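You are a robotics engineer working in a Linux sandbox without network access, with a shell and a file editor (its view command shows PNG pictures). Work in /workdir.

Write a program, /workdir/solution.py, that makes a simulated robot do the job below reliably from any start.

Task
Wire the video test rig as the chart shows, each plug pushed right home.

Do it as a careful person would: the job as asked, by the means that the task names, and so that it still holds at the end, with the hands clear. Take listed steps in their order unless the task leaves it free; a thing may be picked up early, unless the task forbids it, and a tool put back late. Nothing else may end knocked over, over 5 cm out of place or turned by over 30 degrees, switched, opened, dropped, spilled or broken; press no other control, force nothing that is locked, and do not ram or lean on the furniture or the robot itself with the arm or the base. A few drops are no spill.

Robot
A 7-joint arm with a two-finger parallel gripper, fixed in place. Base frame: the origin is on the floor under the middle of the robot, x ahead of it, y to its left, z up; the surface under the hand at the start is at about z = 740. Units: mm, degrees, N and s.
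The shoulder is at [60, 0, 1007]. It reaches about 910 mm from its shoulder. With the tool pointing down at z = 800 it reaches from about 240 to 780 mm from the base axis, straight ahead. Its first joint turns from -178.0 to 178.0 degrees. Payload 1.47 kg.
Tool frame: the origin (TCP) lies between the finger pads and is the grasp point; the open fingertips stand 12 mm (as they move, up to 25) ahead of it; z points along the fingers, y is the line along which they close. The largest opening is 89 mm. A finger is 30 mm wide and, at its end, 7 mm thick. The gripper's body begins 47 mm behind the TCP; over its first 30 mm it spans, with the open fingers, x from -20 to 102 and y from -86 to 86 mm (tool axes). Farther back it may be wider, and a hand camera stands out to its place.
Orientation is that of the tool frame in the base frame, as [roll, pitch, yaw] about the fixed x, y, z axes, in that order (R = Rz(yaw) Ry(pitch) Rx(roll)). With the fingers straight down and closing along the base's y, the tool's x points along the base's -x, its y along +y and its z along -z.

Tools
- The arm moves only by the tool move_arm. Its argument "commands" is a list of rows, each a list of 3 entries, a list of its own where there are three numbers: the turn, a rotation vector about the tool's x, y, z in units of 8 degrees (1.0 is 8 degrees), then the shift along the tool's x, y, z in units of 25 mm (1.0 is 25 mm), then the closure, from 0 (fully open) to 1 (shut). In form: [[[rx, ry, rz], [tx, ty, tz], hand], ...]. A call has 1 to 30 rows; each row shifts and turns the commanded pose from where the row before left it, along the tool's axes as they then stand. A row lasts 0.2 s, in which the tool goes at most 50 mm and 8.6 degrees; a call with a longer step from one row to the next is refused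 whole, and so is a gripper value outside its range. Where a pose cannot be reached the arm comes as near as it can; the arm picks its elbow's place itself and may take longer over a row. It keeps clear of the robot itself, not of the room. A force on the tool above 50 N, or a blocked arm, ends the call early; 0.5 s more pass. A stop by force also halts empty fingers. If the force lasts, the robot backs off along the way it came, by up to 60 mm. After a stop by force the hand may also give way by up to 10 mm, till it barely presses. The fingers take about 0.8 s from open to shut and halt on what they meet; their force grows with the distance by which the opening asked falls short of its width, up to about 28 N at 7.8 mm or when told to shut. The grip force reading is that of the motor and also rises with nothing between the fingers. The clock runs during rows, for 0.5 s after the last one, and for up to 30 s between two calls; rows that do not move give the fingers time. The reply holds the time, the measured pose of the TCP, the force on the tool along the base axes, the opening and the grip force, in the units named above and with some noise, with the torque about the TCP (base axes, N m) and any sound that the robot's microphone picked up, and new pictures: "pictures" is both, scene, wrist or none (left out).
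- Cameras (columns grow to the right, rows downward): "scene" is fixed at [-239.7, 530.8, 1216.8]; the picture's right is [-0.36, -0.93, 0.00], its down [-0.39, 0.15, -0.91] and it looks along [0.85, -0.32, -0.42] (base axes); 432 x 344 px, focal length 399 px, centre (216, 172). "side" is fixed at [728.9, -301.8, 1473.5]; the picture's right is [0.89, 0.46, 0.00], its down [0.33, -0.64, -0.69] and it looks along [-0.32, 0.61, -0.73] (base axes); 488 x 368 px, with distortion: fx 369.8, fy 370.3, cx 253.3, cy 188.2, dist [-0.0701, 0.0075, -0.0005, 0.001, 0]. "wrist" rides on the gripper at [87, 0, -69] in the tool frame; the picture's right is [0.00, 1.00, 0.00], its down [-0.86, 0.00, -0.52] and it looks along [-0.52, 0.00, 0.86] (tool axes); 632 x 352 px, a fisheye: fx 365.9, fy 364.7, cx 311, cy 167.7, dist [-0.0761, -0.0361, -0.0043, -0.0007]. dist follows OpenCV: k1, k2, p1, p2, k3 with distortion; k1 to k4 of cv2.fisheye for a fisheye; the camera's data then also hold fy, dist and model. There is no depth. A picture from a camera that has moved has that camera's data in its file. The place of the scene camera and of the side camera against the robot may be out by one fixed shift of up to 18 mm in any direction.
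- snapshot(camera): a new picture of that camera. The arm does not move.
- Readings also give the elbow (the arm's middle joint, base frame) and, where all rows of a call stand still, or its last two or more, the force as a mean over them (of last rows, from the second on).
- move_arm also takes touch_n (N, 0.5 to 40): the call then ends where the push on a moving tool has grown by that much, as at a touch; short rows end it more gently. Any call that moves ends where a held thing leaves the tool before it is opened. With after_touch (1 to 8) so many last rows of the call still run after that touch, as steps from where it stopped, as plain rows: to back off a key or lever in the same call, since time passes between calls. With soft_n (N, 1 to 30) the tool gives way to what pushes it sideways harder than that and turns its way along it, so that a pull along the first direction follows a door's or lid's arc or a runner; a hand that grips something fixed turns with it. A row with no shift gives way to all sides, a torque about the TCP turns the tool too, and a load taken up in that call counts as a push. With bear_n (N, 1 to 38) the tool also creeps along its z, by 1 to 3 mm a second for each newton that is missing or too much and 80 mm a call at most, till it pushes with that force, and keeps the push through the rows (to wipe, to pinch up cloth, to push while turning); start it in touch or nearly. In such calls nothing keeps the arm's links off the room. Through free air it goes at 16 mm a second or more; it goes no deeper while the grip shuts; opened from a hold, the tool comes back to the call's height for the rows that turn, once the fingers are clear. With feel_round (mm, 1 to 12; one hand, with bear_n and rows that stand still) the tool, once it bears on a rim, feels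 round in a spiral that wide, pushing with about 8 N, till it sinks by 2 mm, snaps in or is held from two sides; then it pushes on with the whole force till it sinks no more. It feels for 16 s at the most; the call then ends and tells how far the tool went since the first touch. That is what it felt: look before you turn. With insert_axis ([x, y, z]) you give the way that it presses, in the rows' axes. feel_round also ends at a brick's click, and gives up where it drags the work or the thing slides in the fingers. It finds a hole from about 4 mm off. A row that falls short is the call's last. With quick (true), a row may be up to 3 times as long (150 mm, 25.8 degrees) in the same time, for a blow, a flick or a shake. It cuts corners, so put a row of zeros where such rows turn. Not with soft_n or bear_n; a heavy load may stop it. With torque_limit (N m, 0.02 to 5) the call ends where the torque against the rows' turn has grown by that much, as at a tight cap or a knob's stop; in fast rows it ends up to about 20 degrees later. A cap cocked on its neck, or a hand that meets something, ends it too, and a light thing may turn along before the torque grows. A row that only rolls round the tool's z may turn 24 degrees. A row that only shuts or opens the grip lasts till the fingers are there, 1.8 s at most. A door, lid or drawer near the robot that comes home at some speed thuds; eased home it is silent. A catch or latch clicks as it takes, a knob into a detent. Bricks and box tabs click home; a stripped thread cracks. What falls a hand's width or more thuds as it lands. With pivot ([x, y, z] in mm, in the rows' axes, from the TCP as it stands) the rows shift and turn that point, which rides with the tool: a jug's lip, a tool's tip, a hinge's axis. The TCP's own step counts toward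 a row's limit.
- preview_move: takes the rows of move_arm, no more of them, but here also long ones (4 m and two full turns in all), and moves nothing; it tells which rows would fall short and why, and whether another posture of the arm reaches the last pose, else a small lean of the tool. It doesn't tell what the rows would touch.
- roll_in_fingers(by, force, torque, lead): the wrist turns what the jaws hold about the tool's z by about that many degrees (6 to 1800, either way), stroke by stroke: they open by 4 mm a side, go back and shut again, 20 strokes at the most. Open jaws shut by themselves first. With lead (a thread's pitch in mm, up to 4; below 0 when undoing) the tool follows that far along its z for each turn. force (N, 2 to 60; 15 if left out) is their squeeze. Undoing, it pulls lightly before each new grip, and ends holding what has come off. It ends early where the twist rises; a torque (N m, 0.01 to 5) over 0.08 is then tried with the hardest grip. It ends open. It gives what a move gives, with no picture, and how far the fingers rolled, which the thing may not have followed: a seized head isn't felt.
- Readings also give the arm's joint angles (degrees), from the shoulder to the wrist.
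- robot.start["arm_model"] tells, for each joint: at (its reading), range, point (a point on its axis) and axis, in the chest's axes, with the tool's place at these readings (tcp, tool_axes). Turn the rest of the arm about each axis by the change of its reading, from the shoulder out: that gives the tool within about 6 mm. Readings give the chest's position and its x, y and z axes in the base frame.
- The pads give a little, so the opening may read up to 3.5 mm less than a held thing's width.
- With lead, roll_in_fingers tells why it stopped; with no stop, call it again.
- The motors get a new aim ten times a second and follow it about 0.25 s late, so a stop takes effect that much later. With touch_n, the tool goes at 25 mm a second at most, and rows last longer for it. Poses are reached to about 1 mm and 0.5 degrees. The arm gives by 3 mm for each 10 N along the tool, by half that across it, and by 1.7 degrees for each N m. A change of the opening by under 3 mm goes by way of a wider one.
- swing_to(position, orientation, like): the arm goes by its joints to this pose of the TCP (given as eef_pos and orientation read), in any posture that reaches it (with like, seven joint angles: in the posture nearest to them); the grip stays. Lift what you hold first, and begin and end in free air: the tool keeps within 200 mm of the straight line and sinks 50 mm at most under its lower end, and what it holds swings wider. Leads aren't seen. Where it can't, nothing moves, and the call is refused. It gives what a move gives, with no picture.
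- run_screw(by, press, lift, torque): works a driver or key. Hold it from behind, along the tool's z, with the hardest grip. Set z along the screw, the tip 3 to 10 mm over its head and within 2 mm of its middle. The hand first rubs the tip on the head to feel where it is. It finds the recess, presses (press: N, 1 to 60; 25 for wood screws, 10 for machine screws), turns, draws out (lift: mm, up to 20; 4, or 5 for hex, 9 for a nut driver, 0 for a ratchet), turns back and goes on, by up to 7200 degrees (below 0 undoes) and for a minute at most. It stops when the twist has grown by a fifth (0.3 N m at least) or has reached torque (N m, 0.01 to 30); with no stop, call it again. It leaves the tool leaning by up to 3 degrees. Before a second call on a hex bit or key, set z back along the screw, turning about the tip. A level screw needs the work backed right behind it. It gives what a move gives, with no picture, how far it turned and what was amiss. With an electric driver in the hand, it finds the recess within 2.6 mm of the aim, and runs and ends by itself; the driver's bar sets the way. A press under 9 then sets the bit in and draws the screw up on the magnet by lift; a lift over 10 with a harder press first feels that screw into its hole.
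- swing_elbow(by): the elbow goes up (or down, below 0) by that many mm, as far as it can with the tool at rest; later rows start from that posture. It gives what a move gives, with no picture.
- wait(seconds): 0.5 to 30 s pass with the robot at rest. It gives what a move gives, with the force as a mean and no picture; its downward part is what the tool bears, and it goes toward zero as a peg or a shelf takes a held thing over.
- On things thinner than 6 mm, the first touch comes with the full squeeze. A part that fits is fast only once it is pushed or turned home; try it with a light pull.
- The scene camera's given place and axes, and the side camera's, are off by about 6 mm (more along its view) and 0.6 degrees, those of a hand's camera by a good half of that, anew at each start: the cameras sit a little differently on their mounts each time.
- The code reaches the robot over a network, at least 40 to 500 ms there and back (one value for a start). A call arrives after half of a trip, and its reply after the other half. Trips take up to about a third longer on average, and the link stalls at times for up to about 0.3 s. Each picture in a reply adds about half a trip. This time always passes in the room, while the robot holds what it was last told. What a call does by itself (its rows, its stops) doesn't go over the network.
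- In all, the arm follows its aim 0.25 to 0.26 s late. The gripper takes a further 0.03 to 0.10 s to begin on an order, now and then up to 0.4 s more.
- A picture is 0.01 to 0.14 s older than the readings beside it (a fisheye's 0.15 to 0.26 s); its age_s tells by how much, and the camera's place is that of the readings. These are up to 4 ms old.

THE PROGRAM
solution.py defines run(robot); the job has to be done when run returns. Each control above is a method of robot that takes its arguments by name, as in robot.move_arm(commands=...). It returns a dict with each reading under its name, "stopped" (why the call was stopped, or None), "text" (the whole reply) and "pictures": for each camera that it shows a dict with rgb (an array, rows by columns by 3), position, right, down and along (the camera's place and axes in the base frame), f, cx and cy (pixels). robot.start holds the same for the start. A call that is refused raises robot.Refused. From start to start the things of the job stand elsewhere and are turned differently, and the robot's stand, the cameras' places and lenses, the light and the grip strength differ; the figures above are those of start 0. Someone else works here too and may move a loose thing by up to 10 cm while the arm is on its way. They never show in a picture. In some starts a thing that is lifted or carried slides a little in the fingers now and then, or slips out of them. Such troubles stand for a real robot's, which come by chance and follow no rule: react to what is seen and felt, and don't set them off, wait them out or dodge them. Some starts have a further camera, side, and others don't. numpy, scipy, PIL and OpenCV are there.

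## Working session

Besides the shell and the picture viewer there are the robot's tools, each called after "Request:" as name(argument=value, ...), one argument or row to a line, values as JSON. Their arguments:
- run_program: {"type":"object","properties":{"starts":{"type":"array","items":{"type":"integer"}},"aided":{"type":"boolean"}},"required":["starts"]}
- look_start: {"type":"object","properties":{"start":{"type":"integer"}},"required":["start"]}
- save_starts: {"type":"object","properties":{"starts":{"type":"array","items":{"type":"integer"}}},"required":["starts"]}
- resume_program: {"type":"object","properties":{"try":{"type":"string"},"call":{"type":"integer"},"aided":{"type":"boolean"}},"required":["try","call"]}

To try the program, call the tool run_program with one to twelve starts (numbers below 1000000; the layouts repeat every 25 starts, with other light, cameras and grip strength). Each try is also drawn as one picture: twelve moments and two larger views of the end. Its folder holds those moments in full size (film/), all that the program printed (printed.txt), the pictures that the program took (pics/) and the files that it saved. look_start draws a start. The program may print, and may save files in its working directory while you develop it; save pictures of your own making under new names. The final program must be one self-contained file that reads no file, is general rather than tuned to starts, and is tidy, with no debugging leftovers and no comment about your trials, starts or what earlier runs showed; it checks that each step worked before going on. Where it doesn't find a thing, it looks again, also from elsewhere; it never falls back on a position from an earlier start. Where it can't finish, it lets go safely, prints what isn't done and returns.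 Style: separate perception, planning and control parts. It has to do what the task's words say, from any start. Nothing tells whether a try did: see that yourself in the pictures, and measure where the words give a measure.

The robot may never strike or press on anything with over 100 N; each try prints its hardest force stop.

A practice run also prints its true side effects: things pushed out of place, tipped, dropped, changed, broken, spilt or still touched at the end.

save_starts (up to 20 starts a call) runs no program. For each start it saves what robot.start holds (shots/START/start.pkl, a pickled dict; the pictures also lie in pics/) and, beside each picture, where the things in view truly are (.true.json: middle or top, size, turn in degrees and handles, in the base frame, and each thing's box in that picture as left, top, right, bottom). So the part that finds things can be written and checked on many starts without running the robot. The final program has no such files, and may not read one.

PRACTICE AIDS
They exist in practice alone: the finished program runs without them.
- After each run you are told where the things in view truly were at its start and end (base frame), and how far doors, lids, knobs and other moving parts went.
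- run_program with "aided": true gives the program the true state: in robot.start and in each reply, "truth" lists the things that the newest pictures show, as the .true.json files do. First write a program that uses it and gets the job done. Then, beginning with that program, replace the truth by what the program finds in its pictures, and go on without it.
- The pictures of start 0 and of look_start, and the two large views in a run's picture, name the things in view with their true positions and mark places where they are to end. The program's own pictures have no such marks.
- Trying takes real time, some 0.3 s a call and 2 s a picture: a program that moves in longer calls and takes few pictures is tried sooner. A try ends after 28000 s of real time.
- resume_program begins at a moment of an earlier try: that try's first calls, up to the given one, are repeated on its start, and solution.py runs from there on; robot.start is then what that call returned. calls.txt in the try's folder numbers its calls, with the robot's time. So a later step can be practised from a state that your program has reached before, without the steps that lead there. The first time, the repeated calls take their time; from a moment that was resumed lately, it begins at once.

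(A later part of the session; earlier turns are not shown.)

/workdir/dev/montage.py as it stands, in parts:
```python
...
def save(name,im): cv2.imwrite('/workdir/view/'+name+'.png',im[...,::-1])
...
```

View /workdir/runs/018_start2009/film.png

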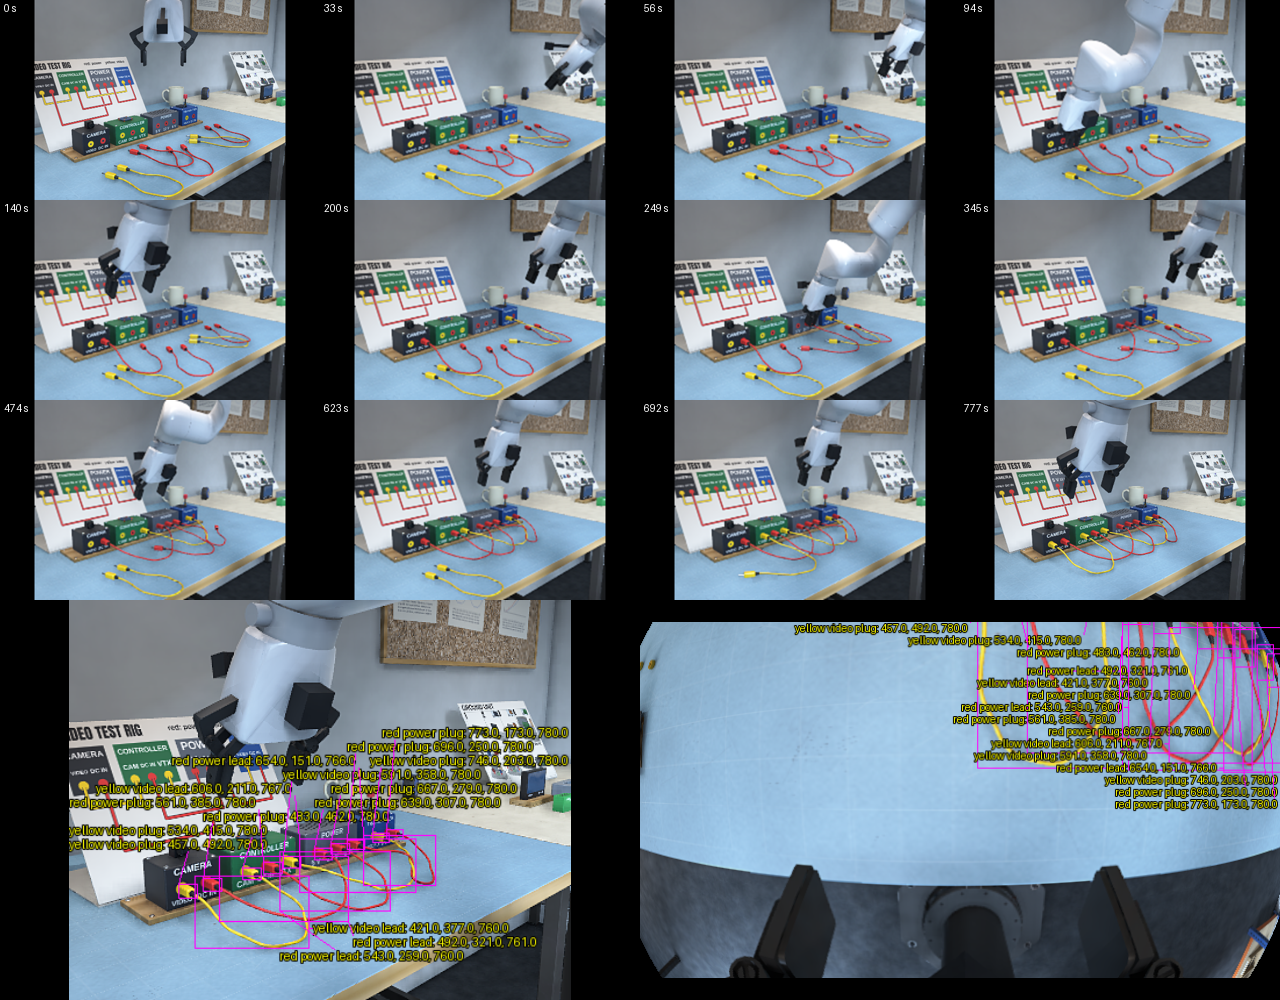

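Request:
run_program(
  starts=[3004,3005,3007,3010,3011,3012,3013,3014,3016,3018,3022,3024],
)

```text
start 3004: the program ran to its end; ended at 770 s after 365 calls; force stops 0; side effects: none; picture: runs/019_start3004/film.png
truly, at the start (base frame, mm): yellow video lead middle [238.0, 378.0, 743.0]; yellow video plug middle [285.0, 477.0, 746.0], turned -36.0 degrees; yellow video plug middle [325.0, 450.0, 747.0], turned -42.0 degrees; red power lead middle [349.0, 391.0, 743.0]; red power plug middle [433.0, 460.0, 746.0], turned -65.0 degrees; red power plug middle [455.0, 418.0, 746.0], turned -64.0 degrees; red power lead middle [458.0, 238.0, 743.0]; red power plug middle [501.0, 339.0, 746.0], turned -36.0 degrees; red power plug middle [540.0, 311.0, 746.0], turned -36.0 degrees; yellow video lead middle [555.0, 169.0, 743.0]; yellow video plug middle [600.0, 271.0, 746.0], turned -37.0 degrees; yellow video plug middle [639.0, 243.0, 746.0], turned -36.0 degrees; red power lead middle [548.0, 112.0, 744.0]; red power plug middle [647.0, 158.0, 747.0], turned -75.0 degrees; red power plug middle [656.0, 111.0, 746.0], turned -80.0 degrees
truly, at the end (base frame, mm): yellow video lead middle [351.0, 448.0, 761.0]; yellow video plug middle [386.0, 563.0, 780.0], turned -45.0 degrees; yellow video plug middle [464.0, 485.0, 780.0], turned -45.0 degrees; red power lead middle [426.0, 388.0, 762.0]; red power plug middle [413.0, 533.0, 780.0], turned -45.0 degrees; red power plug middle [568.0, 378.0, 780.0], turned -45.0 degrees; red power lead middle [473.0, 330.0, 759.0]; red power plug middle [490.0, 455.0, 780.0], turned -45.0 degrees; red power plug middle [596.0, 349.0, 780.0], turned -45.0 degrees; yellow video lead middle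 [529.0, 283.0, 764.0]; yellow video plug middle [520.0, 429.0, 780.0], turned -45.0 degrees; yellow video plug middle [676.0, 273.0, 780.0], turned -45.0 degrees; red power lead middle [589.0, 210.0, 762.0]; red power plug middle [625.0, 321.0, 780.0], turned -45.0 degrees; red power plug middle [702.0, 243.0, 781.0], turned -45.0 degrees
The rig is wired as the chart shows, with every plug home.

start 3005: the program ran to its end; ended at 832 s after 378 calls; force stops 0; side effects: none; picture: runs/019_start3005/film.png
truly, at the start (base frame, mm): yellow video lead middle [290.0, 287.0, 742.0]; yellow video plug middle [372.0, 363.0, 746.0], turned -60.0 degrees; yellow video plug middle [395.0, 321.0, 747.0], turned -61.0 degrees; red power lead middle [414.0, 315.0, 743.0]; red power plug middle [470.0, 409.0, 746.0], turned -44.0 degrees; red power plug middle [504.0, 375.0, 746.0], turned -44.0 degrees; red power lead middle [550.0, 127.0, 744.0]; red power plug middle [565.0, 236.0, 746.0], turned -19.0 degrees; red power plug middle [609.0, 217.0, 746.0], turned -21.0 degrees; yellow video lead middle [605.0, 60.0, 746.0]; yellow video plug middle [669.0, 149.0, 746.0], turned -49.0 degrees; yellow video plug middle [698.0, 121.0, 746.0], turned -44.0 degrees; red power lead middle [692.0, 30.0, 744.0]; red power plug middle [769.0, 99.0, 746.0], turned -62.0 degrees; red power plug middle [797.0, 68.0, 746.0], turned -60.0 degrees
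truly, at the end (base frame, mm): yellow video lead middle [457.0, 342.0, 761.0]; yellow video plug middle [492.0, 457.0, 780.0], turned -45.0 degrees; yellow video plug middle [570.0, 379.0, 780.0], turned -45.0 degrees; red power lead middle [531.0, 282.0, 763.0]; red power plug middle [519.0, 427.0, 780.0], turned -44.0 degrees; red power plug middle [674.0, 271.0, 780.0], turned -45.0 degrees; red power lead middle [580.0, 223.0, 759.0]; red power plug middle [597.0, 349.0, 780.0], turned -44.0 degrees; red power plug middle [703.0, 243.0, 780.0], turned -44.0 degrees; yellow video lead middle [635.0, 178.0, 763.0]; yellow video plug middle [627.0, 322.0, 780.0], turned -45.0 degrees; yellow video plug middle [782.0, 167.0, 780.0], turned -45.0 degrees; red power lead middle [694.0, 104.0, 760.0]; red power plug middle [731.0, 215.0, 780.0], turned -45.0 degrees; red power plug middle [808.0, 137.0, 780.0], turned -46.0 degrees
The rig is wired as the chart shows, with every plug home.

start 3007: the program ran to its end; ended at 776 s after 365 calls; force stops 0; side effects: none; picture: runs/019_start3007/film.png
truly, at the start (base frame, mm): yellow video lead middle [254.0, 358.0, 743.0]; yellow video plug middle [351.0, 413.0, 746.0], turned -73.0 degrees; yellow video plug middle [365.0, 368.0, 746.0], turned -73.0 degrees; red power lead middle [424.0, 221.0, 743.0]; red power plug middle [430.0, 330.0, 746.0], turned -16.0 degrees; red power plug middle [476.0, 317.0, 746.0], turned -16.0 degrees; red power lead middle [538.0, 131.0, 744.0]; red power plug middle [538.0, 239.0, 746.0], turned -12.0 degrees; red power plug middle [585.0, 229.0, 746.0], turned -12.0 degrees; yellow video lead middle [545.0, 62.0, 743.0]; yellow video plug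 middle [619.0, 145.0, 747.0], turned -55.0 degrees; yellow video plug middle [648.0, 106.0, 746.0], turned -54.0 degrees; red power lead middle [571.0, -68.0, 742.0]; red power plug middle [631.0, 23.0, 746.0], turned -46.0 degrees; red power plug middle [664.0, -12.0, 746.0], turned -46.0 degrees
truly, at the end (base frame, mm): yellow video lead middle [386.0, 342.0, 761.0]; yellow video plug middle [421.0, 457.0, 780.0], turned -45.0 degrees; yellow video plug middle [499.0, 379.0, 780.0], turned -45.0 degrees; red power lead middle [460.0, 283.0, 762.0]; red power plug middle [448.0, 427.0, 780.0], turned -45.0 degrees; red power plug middle [603.0, 272.0, 780.0], turned -45.0 degrees; red power lead middle [507.0, 224.0, 759.0]; red power plug middle [526.0, 349.0, 780.0], turned -45.0 degrees; red power plug middle [632.0, 243.0, 780.0], turned -45.0 degrees; yellow video lead middle [565.0, 179.0, 762.0]; yellow video plug middle [555.0, 322.0, 780.0], turned -45.0 degrees; yellow video plug middle [711.0, 167.0, 780.0], turned -45.0 degrees; red power lead middle [625.0, 103.0, 760.0]; red power plug middle [660.0, 215.0, 780.0], turned -45.0 degrees; red power plug middle [738.0, 137.0, 780.0], turned -45.0 degrees
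The rig is wired as the chart shows, with every plug home.

start 3010: the program ran to its end; ended at 791 s after 375 calls; force stops 0; side effects: none; picture: runs/019_start3010/film.png
truly, at the start (base frame, mm): yellow video lead middle [214.0, 374.0, 743.0]; yellow video plug middle [298.0, 447.0, 746.0], turned -62.0 degrees; yellow video plug middle [321.0, 404.0, 746.0], turned -62.0 degrees; red power lead middle [275.0, 243.0, 743.0]; red power plug middle [361.0, 309.0, 746.0], turned -65.0 degrees; red power plug middle [381.0, 265.0, 746.0], turned -65.0 degrees; red power lead middle [457.0, 115.0, 746.0]; red power plug middle [450.0, 230.0, 747.0], turned -8.0 degrees; red power plug middle [501.0, 210.0, 747.0], turned -7.0 degrees; yellow video lead middle [451.0, 128.0, 743.0]; yellow video plug middle [547.0, 183.0, 746.0], turned -72.0 degrees; yellow video plug middle [561.0, 137.0, 746.0], turned -74.0 degrees; red power lead middle [571.0, -121.0, 743.0]; red power plug middle [602.0, -16.0, 746.0], turned -30.0 degrees; red power plug middle [644.0, -40.0, 746.0], turned -30.0 degrees
truly, at the end (base frame, mm): yellow video lead middle [351.0, 307.0, 761.0]; yellow video plug middle [386.0, 422.0, 780.0], turned -45.0 degrees; yellow video plug middle [464.0, 344.0, 780.0], turned -45.0 degrees; red power lead middle [424.0, 247.0, 764.0]; red power plug middle [413.0, 392.0, 780.0], turned -45.0 degrees; red power plug middle [568.0, 236.0, 780.0], turned -45.0 degrees; red power lead middle [471.0, 190.0, 760.0]; red power plug middle [490.0, 314.0, 780.0], turned -45.0 degrees; red power plug middle [596.0, 208.0, 780.0], turned -45.0 degrees; yellow video lead middle [530.0, 142.0, 763.0]; yellow video plug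 middle [520.0, 287.0, 780.0], turned -45.0 degrees; yellow video plug middle [676.0, 132.0, 780.0], turned -45.0 degrees; red power lead middle [590.0, 68.0, 761.0]; red power plug middle [625.0, 180.0, 780.0], turned -45.0 degrees; red power plug middle [703.0, 102.0, 780.0], turned -45.0 degrees
The rig is wired as the chart shows, with every plug home.

start 3011: the program ran to its end; ended at 879 s after 409 calls; force stops 0; side effects: none; picture: runs/019_start3011/film.png
truly, at the start (base frame, mm): yellow video lead middle [357.0, 264.0, 743.0]; yellow video plug middle [436.0, 343.0, 746.0], turned -57.0 degrees; yellow video plug middle [462.0, 303.0, 746.0], turned -57.0 degrees; red power lead middle [476.0, 163.0, 743.0]; red power plug middle [533.0, 256.0, 746.0], turned -44.0 degrees; red power plug middle [567.0, 222.0, 746.0], turned -44.0 degrees; red power lead middle [566.0, 72.0, 743.0]; red power plug middle [601.0, 175.0, 746.0], turned -31.0 degrees; red power plug middle [642.0, 150.0, 746.0], turned -31.0 degrees; yellow video lead middle [581.0, -19.0, 744.0]; yellow video plug middle [629.0, 82.0, 747.0], turned -38.0 degrees; yellow video plug middle [667.0, 51.0, 746.0], turned -38.0 degrees; red power lead middle [607.0, -127.0, 741.0]; red power plug middle [660.0, -32.0, 746.0], turned -42.0 degrees; red power plug middle [695.0, -65.0, 746.0], turned -42.0 degrees
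truly, at the end (base frame, mm): yellow video lead middle [457.0, 271.0, 760.0]; yellow video plug middle [492.0, 386.0, 780.0], turned -45.0 degrees; yellow video plug middle [570.0, 309.0, 780.0], turned -45.0 degrees; red power lead middle [531.0, 212.0, 762.0]; red power plug middle [519.0, 356.0, 780.0], turned -44.0 degrees; red power plug middle [674.0, 201.0, 780.0], turned -45.0 degrees; red power lead middle [579.0, 153.0, 760.0]; red power plug middle [597.0, 279.0, 780.0], turned -45.0 degrees; red power plug middle [703.0, 173.0, 780.0], turned -45.0 degrees; yellow video lead middle [641.0, 122.0, 794.0]; yellow video plug middle [626.0, 252.0, 780.0], turned -45.0 degrees; yellow video plug middle [782.0, 96.0, 780.0], turned -45.0 degrees; red power lead middle [698.0, 31.0, 761.0]; red power plug middle [731.0, 144.0, 780.0], turned -45.0 degrees; red power plug middle [809.0, 66.0, 780.0], turned -44.0 degrees
Looking again: the fingers stopped 4 mm short of their place.
The rig is wired as the chart shows, with every plug home.

start 3012: the program ran to its end; ended at 868 s after 399 calls; force stops 0; side effects: none; picture: runs/019_start3012/film.png
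truly, at the start (base frame, mm): yellow video lead middle [212.0, 337.0, 744.0]; yellow video plug middle [232.0, 457.0, 746.0], turned -20.0 degrees; yellow video plug middle [269.0, 419.0, 746.0], turned -18.0 degrees; red power lead middle [281.0, 280.0, 745.0]; red power plug middle [335.0, 369.0, 747.0], turned -46.0 degrees; red power plug middle [376.0, 343.0, 747.0], turned -46.0 degrees; red power lead middle [379.0, 284.0, 743.0]; red power plug middle [431.0, 380.0, 746.0], turned -41.0 degrees; red power plug middle [467.0, 348.0, 746.0], turned -42.0 degrees; yellow video lead middle [412.0, 148.0, 743.0]; yellow video plug middle [479.0, 236.0, 746.0], turned -50.0 degrees; yellow video plug middle [510.0, 200.0, 746.0], turned -50.0 degrees; red power lead middle [532.0, 137.0, 743.0]; red power plug middle [596.0, 225.0, 746.0], turned -49.0 degrees; red power plug middle [628.0, 188.0, 746.0], turned -49.0 degrees
truly, at the end (base frame, mm): yellow video lead middle [333.0, 401.0, 766.0]; yellow video plug middle [350.0, 528.0, 780.0], turned -45.0 degrees; yellow video plug middle [428.0, 450.0, 780.0], turned -45.0 degrees; red power lead middle [406.0, 356.0, 766.0]; red power plug middle [377.0, 498.0, 780.0], turned -45.0 degrees; red power plug middle [533.0, 342.0, 780.0], turned -46.0 degrees; red power lead middle [438.0, 293.0, 758.0]; red power plug middle [455.0, 420.0, 780.0], turned -45.0 degrees; red power plug middle [561.0, 314.0, 779.0], turned -45.0 degrees; yellow video lead middle [494.0, 249.0, 760.0]; yellow video plug middle [485.0, 393.0, 780.0], turned -44.0 degrees; yellow video plug middle [640.0, 238.0, 780.0], turned -45.0 degrees; red power lead middle [555.0, 173.0, 761.0]; red power plug middle [589.0, 286.0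, 780.0], turned -45.0 degrees; red power plug middle [667.0, 208.0, 780.0], turned -45.0 degrees
Looking again: the fingers stopped 26 mm short of their place.
The rig is wired as the chart shows, with every plug home.

start 3013: the program ran to its end; ended at 898 s after 409 calls; force stops 0; side effects: none; picture: runs/019_start3013/film.png
truly, at the start (base frame, mm): yellow video lead middle [295.0, 303.0, 744.0]; yellow video plug middle [321.0, 413.0, 746.0], turned -26.0 degrees; yellow video plug middle [367.0, 387.0, 747.0], turned -28.0 degrees; red power lead middle [349.0, 327.0, 743.0]; red power plug middle [449.0, 368.0, 746.0], turned -79.0 degrees; red power plug middle [458.0, 321.0, 746.0], turned -80.0 degrees; red power lead middle [430.0, 173.0, 744.0]; red power plug middle [489.0, 262.0, 746.0], turned -44.0 degrees; red power plug middle [525.0, 230.0, 746.0], turned -49.0 degrees; yellow video lead middle [485.0, 168.0, 743.0]; yellow video plug middle [588.0, 227.0, 746.0], turned -72.0 degrees; yellow video plug middle [589.0, 172.0, 746.0], turned -69.0 degrees; red power lead middle [597.0, -19.0, 743.0]; red power plug middle [631.0, 85.0, 746.0], turned -31.0 degrees; red power plug middle [672.0, 60.0, 746.0], turned -31.0 degrees
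truly, at the end (base frame, mm): yellow video lead middle [385.0, 343.0, 761.0]; yellow video plug middle [421.0, 457.0, 780.0], turned -45.0 degrees; yellow video plug middle [499.0, 379.0, 780.0], turned -45.0 degrees; red power lead middle [460.0, 282.0, 763.0]; red power plug middle [448.0, 427.0, 780.0], turned -44.0 degrees; red power plug middle [603.0, 272.0, 780.0], turned -46.0 degrees; red power lead middle [505.0, 228.0, 760.0]; red power plug middle [526.0, 349.0, 780.0], turned -45.0 degrees; red power plug middle [632.0, 243.0, 780.0], turned -45.0 degrees; yellow video lead middle [566.0, 178.0, 760.0]; yellow video plug middle [556.0, 323.0, 780.0], turned -45.0 degrees; yellow video plug middle [711.0, 167.0, 780.0], turned -45.0 degrees; red power lead middle [625.0, 103.0, 761.0]; red power plug middle [660.0, 215.0, 780.0], turned -45.0 degrees; red power plug middle [738.0, 137.0, 780.0], turned -45.0 degrees
The rig is wired as the chart shows, with every plug home.

start 3014: the program ran to its end; ended at 848 s after 376 calls; force stops 0; side effects: none; picture: runs/019_start3014/film.png
truly, at the start (base frame, mm): yellow video lead middle [280.0, 424.0, 743.0]; yellow video plug middle [322.0, 527.0, 746.0], turned -34.0 degrees; yellow video plug middle [361.0, 500.0, 746.0], turned -34.0 degrees; red power lead middle [337.0, 316.0, 743.0]; red power plug middle [380.0, 416.0, 746.0], turned -36.0 degrees; red power plug middle [419.0, 388.0, 746.0], turned -36.0 degrees; red power lead middle [449.0, 148.0, 743.0]; red power plug middle [451.0, 257.0, 746.0], turned -14.0 degrees; red power plug middle [497.0, 246.0, 746.0], turned -14.0 degrees; yellow video lead middle [565.0, 78.0, 743.0]; yellow video plug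 middle [589.0, 186.0, 746.0], turned -25.0 degrees; yellow video plug middle [632.0, 166.0, 746.0], turned -25.0 degrees; red power lead middle [589.0, -54.0, 743.0]; red power plug middle [638.0, 43.0, 746.0], turned -39.0 degrees; red power plug middle [675.0, 13.0, 746.0], turned -39.0 degrees
truly, at the end (base frame, mm): yellow video lead middle [387.0, 341.0, 761.0]; yellow video plug middle [421.0, 457.0, 780.0], turned -45.0 degrees; yellow video plug middle [499.0, 379.0, 780.0], turned -45.0 degrees; red power lead middle [460.0, 284.0, 760.0]; red power plug middle [448.0, 427.0, 780.0], turned -45.0 degrees; red power plug middle [603.0, 272.0, 780.0], turned -45.0 degrees; red power lead middle [506.0, 225.0, 760.0]; red power plug middle [526.0, 349.0, 780.0], turned -45.0 degrees; red power plug middle [632.0, 243.0, 780.0], turned -46.0 degrees; yellow video lead middle [565.0, 177.0, 763.0]; yellow video plug middle [556.0, 323.0, 780.0], turned -45.0 degrees; yellow video plug middle [711.0, 167.0, 780.0], turned -45.0 degrees; red power lead middle [625.0, 103.0, 761.0]; red power plug middle [660.0, 215.0, 780.0], turned -45.0 degrees; red power plug middle [738.0, 137.0, 780.0], turned -45.0 degrees
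The rig is wired as the chart shows, with every plug home.

start 3016: the program ran to its end; ended at 858 s after 409 calls; force stops 0; side effects: none; picture: runs/019_start3016/film.png
truly, at the start (base frame, mm): yellow video lead middle [247.0, 465.0, 743.0]; yellow video plug middle [290.0, 567.0, 746.0], turned -35.0 degrees; yellow video plug middle [329.0, 540.0, 746.0], turned -35.0 degrees; red power lead middle [314.0, 363.0, 743.0]; red power plug middle [398.0, 432.0, 746.0], turned -64.0 degrees; red power plug middle [420.0, 389.0, 746.0], turned -64.0 degrees; red power lead middle [453.0, 289.0, 743.0]; red power plug middle [529.0, 366.0, 746.0], turned -54.0 degrees; red power plug middle [557.0, 327.0, 746.0], turned -54.0 degrees; yellow video lead middle [378.0, 155.0, 740.0]; yellow video plug middle [425.0, 255.0, 747.0], turned -38.0 degrees; yellow video plug middle [463.0, 226.0, 746.0], turned -38.0 degrees; red power lead middle [601.0, 123.0, 743.0]; red power plug middle [638.0, 226.0, 746.0], turned -33.0 degrees; red power plug middle [678.0, 200.0, 746.0], turned -33.0 degrees
truly, at the end (base frame, mm): yellow video lead middle [350.0, 449.0, 760.0]; yellow video plug middle [386.0, 563.0, 780.0], turned -45.0 degrees; yellow video plug middle [464.0, 485.0, 780.0], turned -45.0 degrees; red power lead middle [425.0, 390.0, 759.0]; red power plug middle [413.0, 533.0, 780.0], turned -45.0 degrees; red power plug middle [568.0, 378.0, 780.0], turned -45.0 degrees; red power lead middle [469.0, 331.0, 760.0]; red power plug middle [490.0, 455.0, 780.0], turned -45.0 degrees; red power plug middle [596.0, 349.0, 780.0], turned -45.0 degrees; yellow video lead middle [531.0, 282.0, 765.0]; yellow video plug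 middle [520.0, 429.0, 780.0], turned -45.0 degrees; yellow video plug middle [676.0, 273.0, 780.0], turned -45.0 degrees; red power lead middle [590.0, 209.0, 761.0]; red power plug middle [625.0, 321.0, 780.0], turned -45.0 degrees; red power plug middle [703.0, 243.0, 780.0], turned -45.0 degrees
Looking again: the plug has slipped out of the fingers.
The rig is wired as the chart shows, with every plug home.

start 3018: the program ran to its end; ended at 773 s after 367 calls; force stops 0; side effects: none; picture: runs/019_start3018/film.png
truly, at the start (base frame, mm): yellow video lead middle [260.0, 405.0, 743.0]; yellow video plug middle [319.0, 500.0, 746.0], turned -44.0 degrees; yellow video plug middle [353.0, 466.0, 746.0], turned -44.0 degrees; red power lead middle [358.0, 281.0, 743.0]; red power plug middle [426.0, 366.0, 746.0], turned -52.0 degrees; red power plug middle [456.0, 328.0, 746.0], turned -52.0 degrees; red power lead middle [447.0, 201.0, 743.0]; red power plug middle [536.0, 264.0, 746.0], turned -68.0 degrees; red power plug middle [554.0, 219.0, 746.0], turned -68.0 degrees; yellow video lead middle [555.0, 78.0, 743.0]; yellow video plug middle [607.0, 176.0, 746.0], turned -40.0 degrees; yellow video plug middle [643.0, 145.0, 746.0], turned -40.0 degrees; red power lead middle [541.0, -38.0, 742.0]; red power plug middle [619.0, 38.0, 746.0], turned -58.0 degrees; red power plug middle [644.0, -2.0, 746.0], turned -58.0 degrees
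truly, at the end (base frame, mm): yellow video lead middle [386.0, 342.0, 761.0]; yellow video plug middle [421.0, 457.0, 780.0], turned -45.0 degrees; yellow video plug middle [499.0, 379.0, 780.0], turned -45.0 degrees; red power lead middle [460.0, 283.0, 764.0]; red power plug middle [448.0, 427.0, 780.0], turned -45.0 degrees; red power plug middle [604.0, 272.0, 780.0], turned -45.0 degrees; red power lead middle [507.0, 225.0, 760.0]; red power plug middle [526.0, 349.0, 780.0], turned -45.0 degrees; red power plug middle [632.0, 243.0, 780.0], turned -45.0 degrees; yellow video lead middle [564.0, 178.0, 763.0]; yellow video plug middle [556.0, 323.0, 780.0], turned -45.0 degrees; yellow video plug middle [711.0, 167.0, 780.0], turned -45.0 degrees; red power lead middle [625.0, 103.0, 761.0]; red power plug middle [660.0, 215.0, 780.0], turned -45.0 degrees; red power plug middle [738.0, 137.0, 780.0], turned -45.0 degrees
The rig is wired as the chart shows, with every plug home.

start 3022: the program ran to its end; ended at 993 s after 430 calls; force stops 0; side effects: none; picture: runs/019_start3022/film.png
truly, at the start (base frame, mm): yellow video lead middle [361.0, 346.0, 743.0]; yellow video plug middle [430.0, 433.0, 746.0], turned -51.0 degrees; yellow video plug middle [460.0, 396.0, 746.0], turned -51.0 degrees; red power lead middle [410.0, 224.0, 743.0]; red power plug middle [473.0, 313.0, 746.0], turned -48.0 degrees; red power plug middle [505.0, 278.0, 746.0], turned -48.0 degrees; red power lead middle [570.0, 157.0, 743.0]; red power plug middle [593.0, 264.0, 746.0], turned -25.0 degrees; red power plug middle [637.0, 243.0, 746.0], turned -25.0 degrees; yellow video lead middle [583.0, 23.0, 743.0]; yellow video plug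 middle [593.0, 134.0, 747.0], turned -17.0 degrees; yellow video plug middle [639.0, 119.0, 746.0], turned -18.0 degrees; red power lead middle [670.0, 60.0, 743.0]; red power plug middle [698.0, 170.0, 746.0], turned -43.0 degrees; red power plug middle [733.0, 137.0, 746.0], turned -43.0 degrees
truly, at the end (base frame, mm): yellow video lead middle [455.0, 343.0, 760.0]; yellow video plug middle [492.0, 457.0, 780.0], turned -45.0 degrees; yellow video plug middle [570.0, 379.0, 780.0], turned -45.0 degrees; red power lead middle [529.0, 286.0, 763.0]; red power plug middle [519.0, 427.0, 780.0], turned -45.0 degrees; red power plug middle [674.0, 272.0, 780.0], turned -45.0 degrees; red power lead middle [578.0, 225.0, 759.0]; red power plug middle [597.0, 349.0, 780.0], turned -45.0 degrees; red power plug middle [702.0, 243.0, 780.0], turned -45.0 degrees; yellow video lead middle [637.0, 176.0, 765.0]; yellow video plug middle [626.0, 323.0, 780.0], turned -45.0 degrees; yellow video plug middle [782.0, 167.0, 780.0], turned -45.0 degrees; red power lead middle [714.0, 90.0, 760.0]; red power plug middle [731.0, 215.0, 780.0], turned -45.0 degrees; red power plug middle [809.0, 137.0, 780.0], turned -44.0 degrees
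The rig is wired as the chart shows, with every plug home.

start 3024: the program ran to its end; ended at 853 s after 365 calls; force stops 0; side effects: none; picture: runs/019_start3024/film.png
truly, at the start (base frame, mm): yellow video lead middle [353.0, 297.0, 743.0]; yellow video plug middle [384.0, 404.0, 746.0], turned -29.0 degrees; yellow video plug middle [426.0, 381.0, 746.0], turned -29.0 degrees; red power lead middle [427.0, 198.0, 743.0]; red power plug middle [520.0, 256.0, 746.0], turned -71.0 degrees; red power plug middle [535.0, 211.0, 746.0], turned -71.0 degrees; red power lead middle [545.0, 50.0, 743.0]; red power plug middle [581.0, 153.0, 746.0], turned -32.0 degrees; red power plug middle [622.0, 128.0, 746.0], turned -32.0 degrees; yellow video lead middle [609.0, -31.0, 744.0]; yellow video plug middle [653.0, 72.0, 746.0], turned -34.0 degrees; yellow video plug middle [693.0, 42.0, 747.0], turned -37.0 degrees; red power lead middle [661.0, -53.0, 743.0]; red power plug middle [732.0, 29.0, 746.0], turned -53.0 degrees; red power plug middle [761.0, -9.0, 746.0], turned -53.0 degrees
truly, at the end (base frame, mm): yellow video lead middle [455.0, 273.0, 760.0]; yellow video plug middle [492.0, 386.0, 780.0], turned -45.0 degrees; yellow video plug middle [570.0, 308.0, 780.0], turned -45.0 degrees; red power lead middle [531.0, 211.0, 762.0]; red power plug middle [519.0, 356.0, 780.0], turned -44.0 degrees; red power plug middle [674.0, 201.0, 780.0], turned -46.0 degrees; red power lead middle [579.0, 153.0, 759.0]; red power plug middle [597.0, 279.0, 780.0], turned -45.0 degrees; red power plug middle [703.0, 173.0, 780.0], turned -45.0 degrees; yellow video lead middle [635.0, 107.0, 764.0]; yellow video plug middle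 [626.0, 252.0, 780.0], turned -45.0 degrees; yellow video plug middle [782.0, 96.0, 780.0], turned -45.0 degrees; red power lead middle [695.0, 33.0, 761.0]; red power plug middle [731.0, 144.0, 780.0], turned -45.0 degrees; red power plug middle [809.0, 67.0, 780.0], turned -45.0 degrees
The rig is wired as the chart shows, with every plug home.
```

View /workdir/runs/019_start3016/film.png

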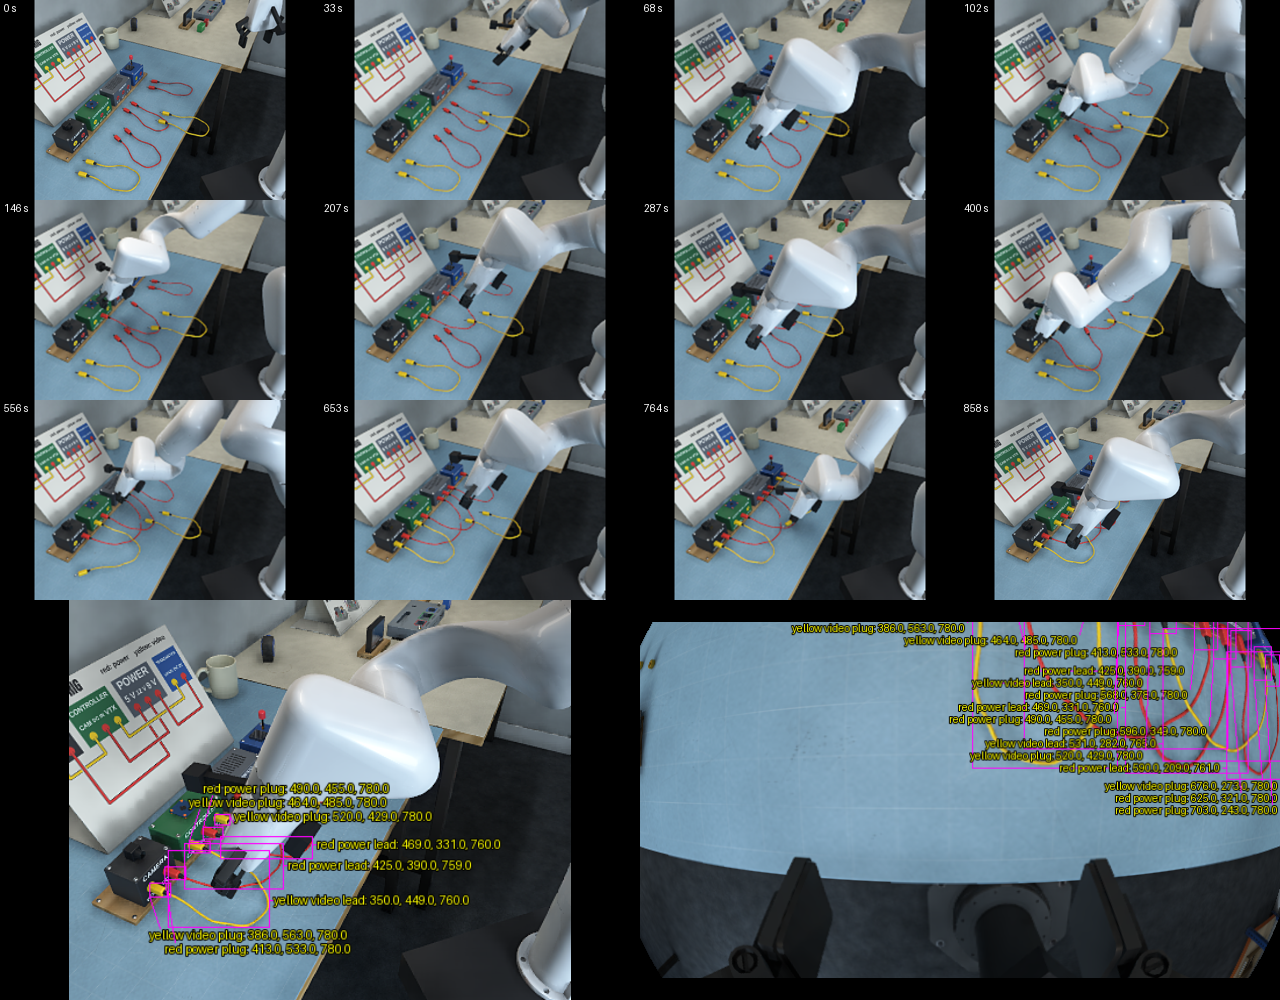

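View /workdir/runs/019_start3012/film.png

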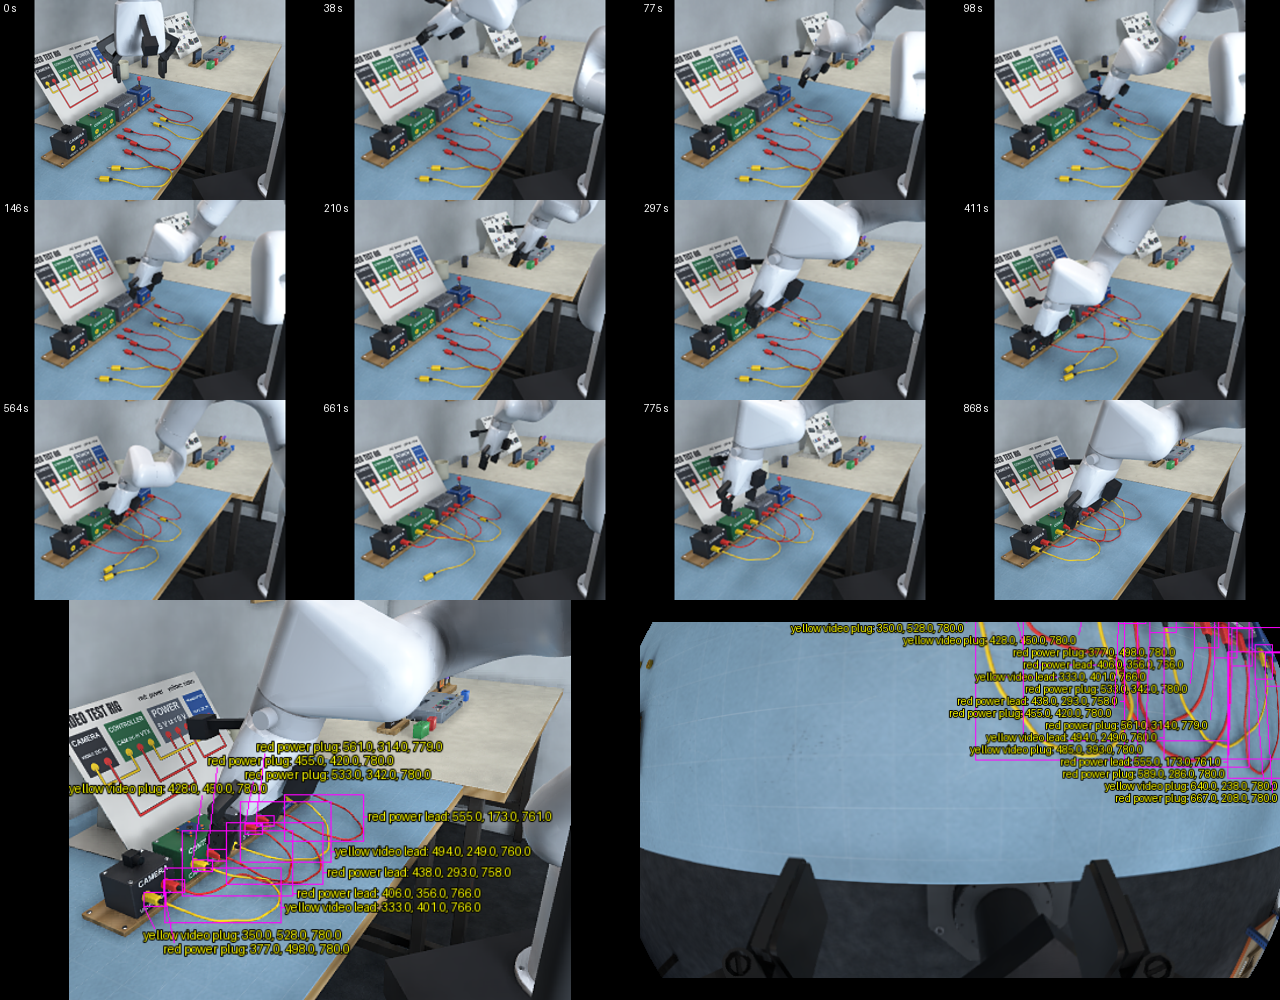

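View /workdir/runs/019_start3011/film.png

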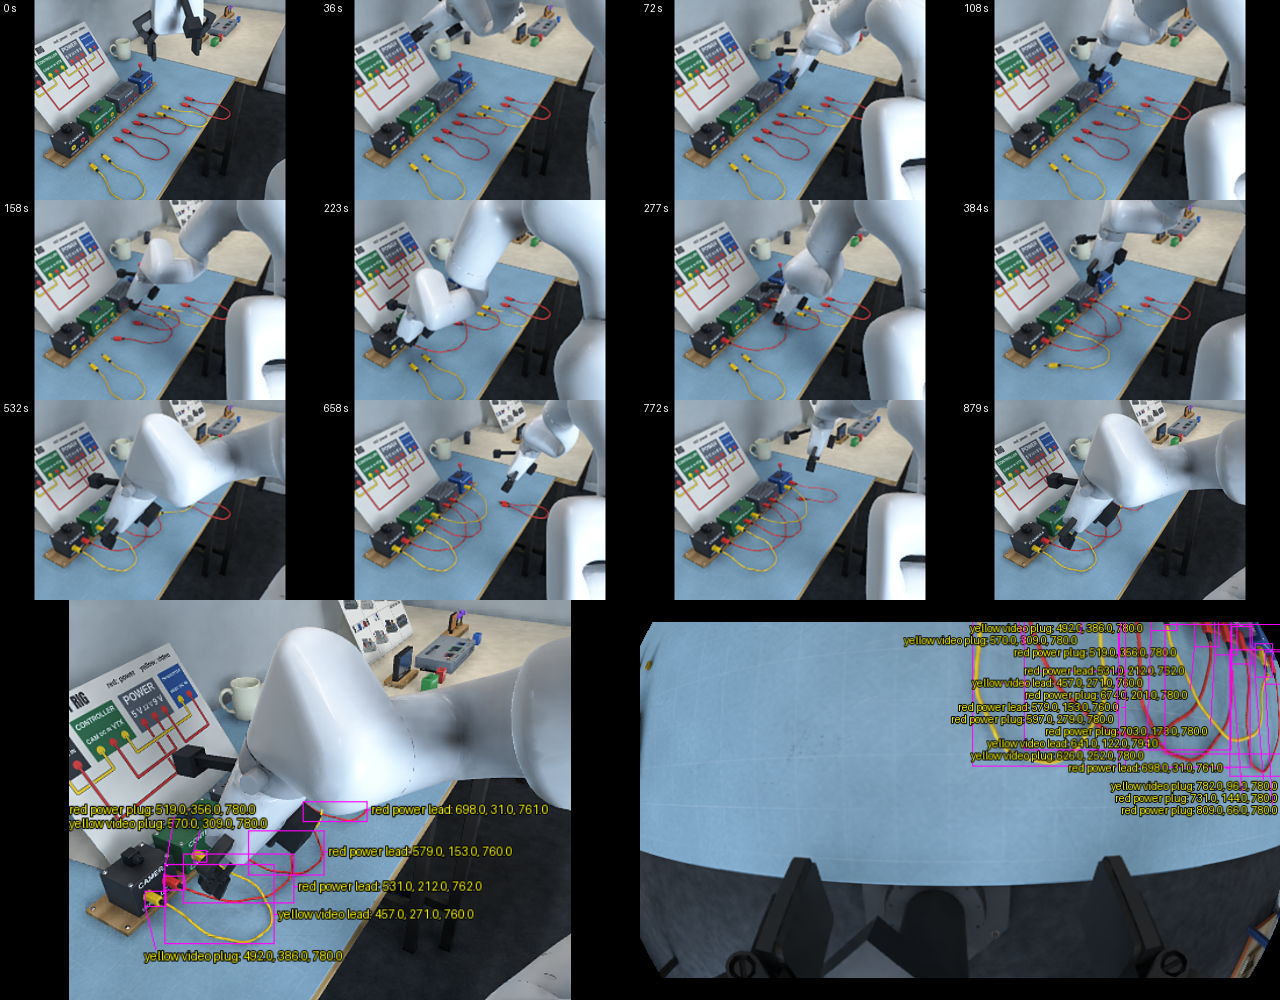

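```bash
cd /workdir && head -5 runs/019_start3016/calls.txt | cut -c1-400; for s in 3016 3012 3011; do echo == $s; grep -n -i -E "stop|left|thud|slid|slip" runs/019_start$s/calls.txt | cut -c1-260 | head -40; done; grep -n "short of their place" -B30 -A6 solution.py
```

```text
1 0.1 s snapshot
2 0.2 s snapshot
3 3.5 s swing_to
4 5.4 s move_arm
5 8.0 s move_arm
== 3016
== 3012
== 3011
1184-        if not 1.0 < self.overhang < 12.0:
1185-            raise Trouble("the plug sits badly in the fingers")
1186-        if pin_cover(self.arm.view(), self.plug) > 0.6:
1187-            raise Trouble("a cable lies across the plug's pin")
1188-
1189-
1190-def take(arm, plug):
1191-    """Shut the fingers on a plug, and shift the grip if the plug turns out to lie farther ahead or back."""
1192-    hold = Hold(arm, plug)
1193-    ahead = (hold.taken.centre - plug.centre) @ plug.heading
1194-    if abs(ahead) < 2.5:
1195-        return hold
1196-    arm.set_opening(PLUG_WIDTH + 6)
1197-    arm.move_exactly(arm.pose.shifted(ahead * plug.heading), step=3, touch_n=4)
1198-    return Hold(arm, hold.taken)
1199-
1200-
1201-def come_down(arm, grasp):
1202-    """Lower the open fingers at the grasp's entry, and slide them gently to the grasp from there."""
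1203-    ahead, aside, _ = grasp.entry
1204-
1205-    def at(*steps):
1206-        return grasp.pose.shifted(grasp.offset(steps))
1207-
1208-    arm.set_opening(grasp.opening)
1209-    height = max(arm.pose.origin[2] - grasp.pose.origin[2], 55)
1210-    arm.move(at(ahead, aside, height), at(ahead, aside, 50), step=20)
1211-    if arm.move_exactly(at(ahead, aside, 14), at(ahead, 0, 14), step=5, touch_n=5):
1212-        arm.move_exactly(at(ahead, 0, 1.5), grasp.pose, step=3, touch_n=4)
1213-    if arm.distance_to(grasp.pose) > 2.8:
1214:        raise Trouble(f"the fingers stopped {arm.distance_to(grasp.pose):.0f} mm short of their place")
1215-
1216-
1217-def carry(hold, target, first_shift=(0, 0, 0)):
1218-    """Lift the held plug over the other leads and bring it down to the target; tells whether it got there."""
1219-    arm, rise = hold.arm, CARRY_HEIGHT - hold.plug.centre[2]
1220-    free, end = arm.pose.shifted(first_shift), hold.tool_for(target)
```

```bash
cd /workdir && ls runs/019_start3016/pics | head -8; ls runs/019_start3016/pics | grep -c png; ls runs/019_start3012/pics | grep -c png; python3 - <<'E'
from PIL import Image, ImageDraw
import glob,os
for s in (3016,3012):
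    fs=sorted(glob.glob(f'runs/019_start{s}/pics/*wrist*.png')+glob.glob(f'runs/019_start{s}/pics/*wrist*.jpg'))
    print(s,len(fs))
    w,h=158,88
    cols=12
    rows=(len(fs)+cols-1)//cols
    im=Image.new('RGB',(cols*w,rows*h))
    d=ImageDraw.Draw(im)
    for i,f in enumerate(fs):
        im.paste(Image.open(f).convert('RGB').resize((w,h)),((i%cols)*w,(i//cols)*h))
        d.text(((i%cols)*w+2,(i//cols)*h+2),os.path.basename(f)[:3],fill=(255,0,255))
    im.save(f'/tmp/sheet{s}.png')
E
```

```text
000_scene.json
000_scene.png
000_side.json
000_side.png
000_wrist.json
000_wrist.png
001_scene.json
001_scene.png
175
172
3016 171
3012 168
```

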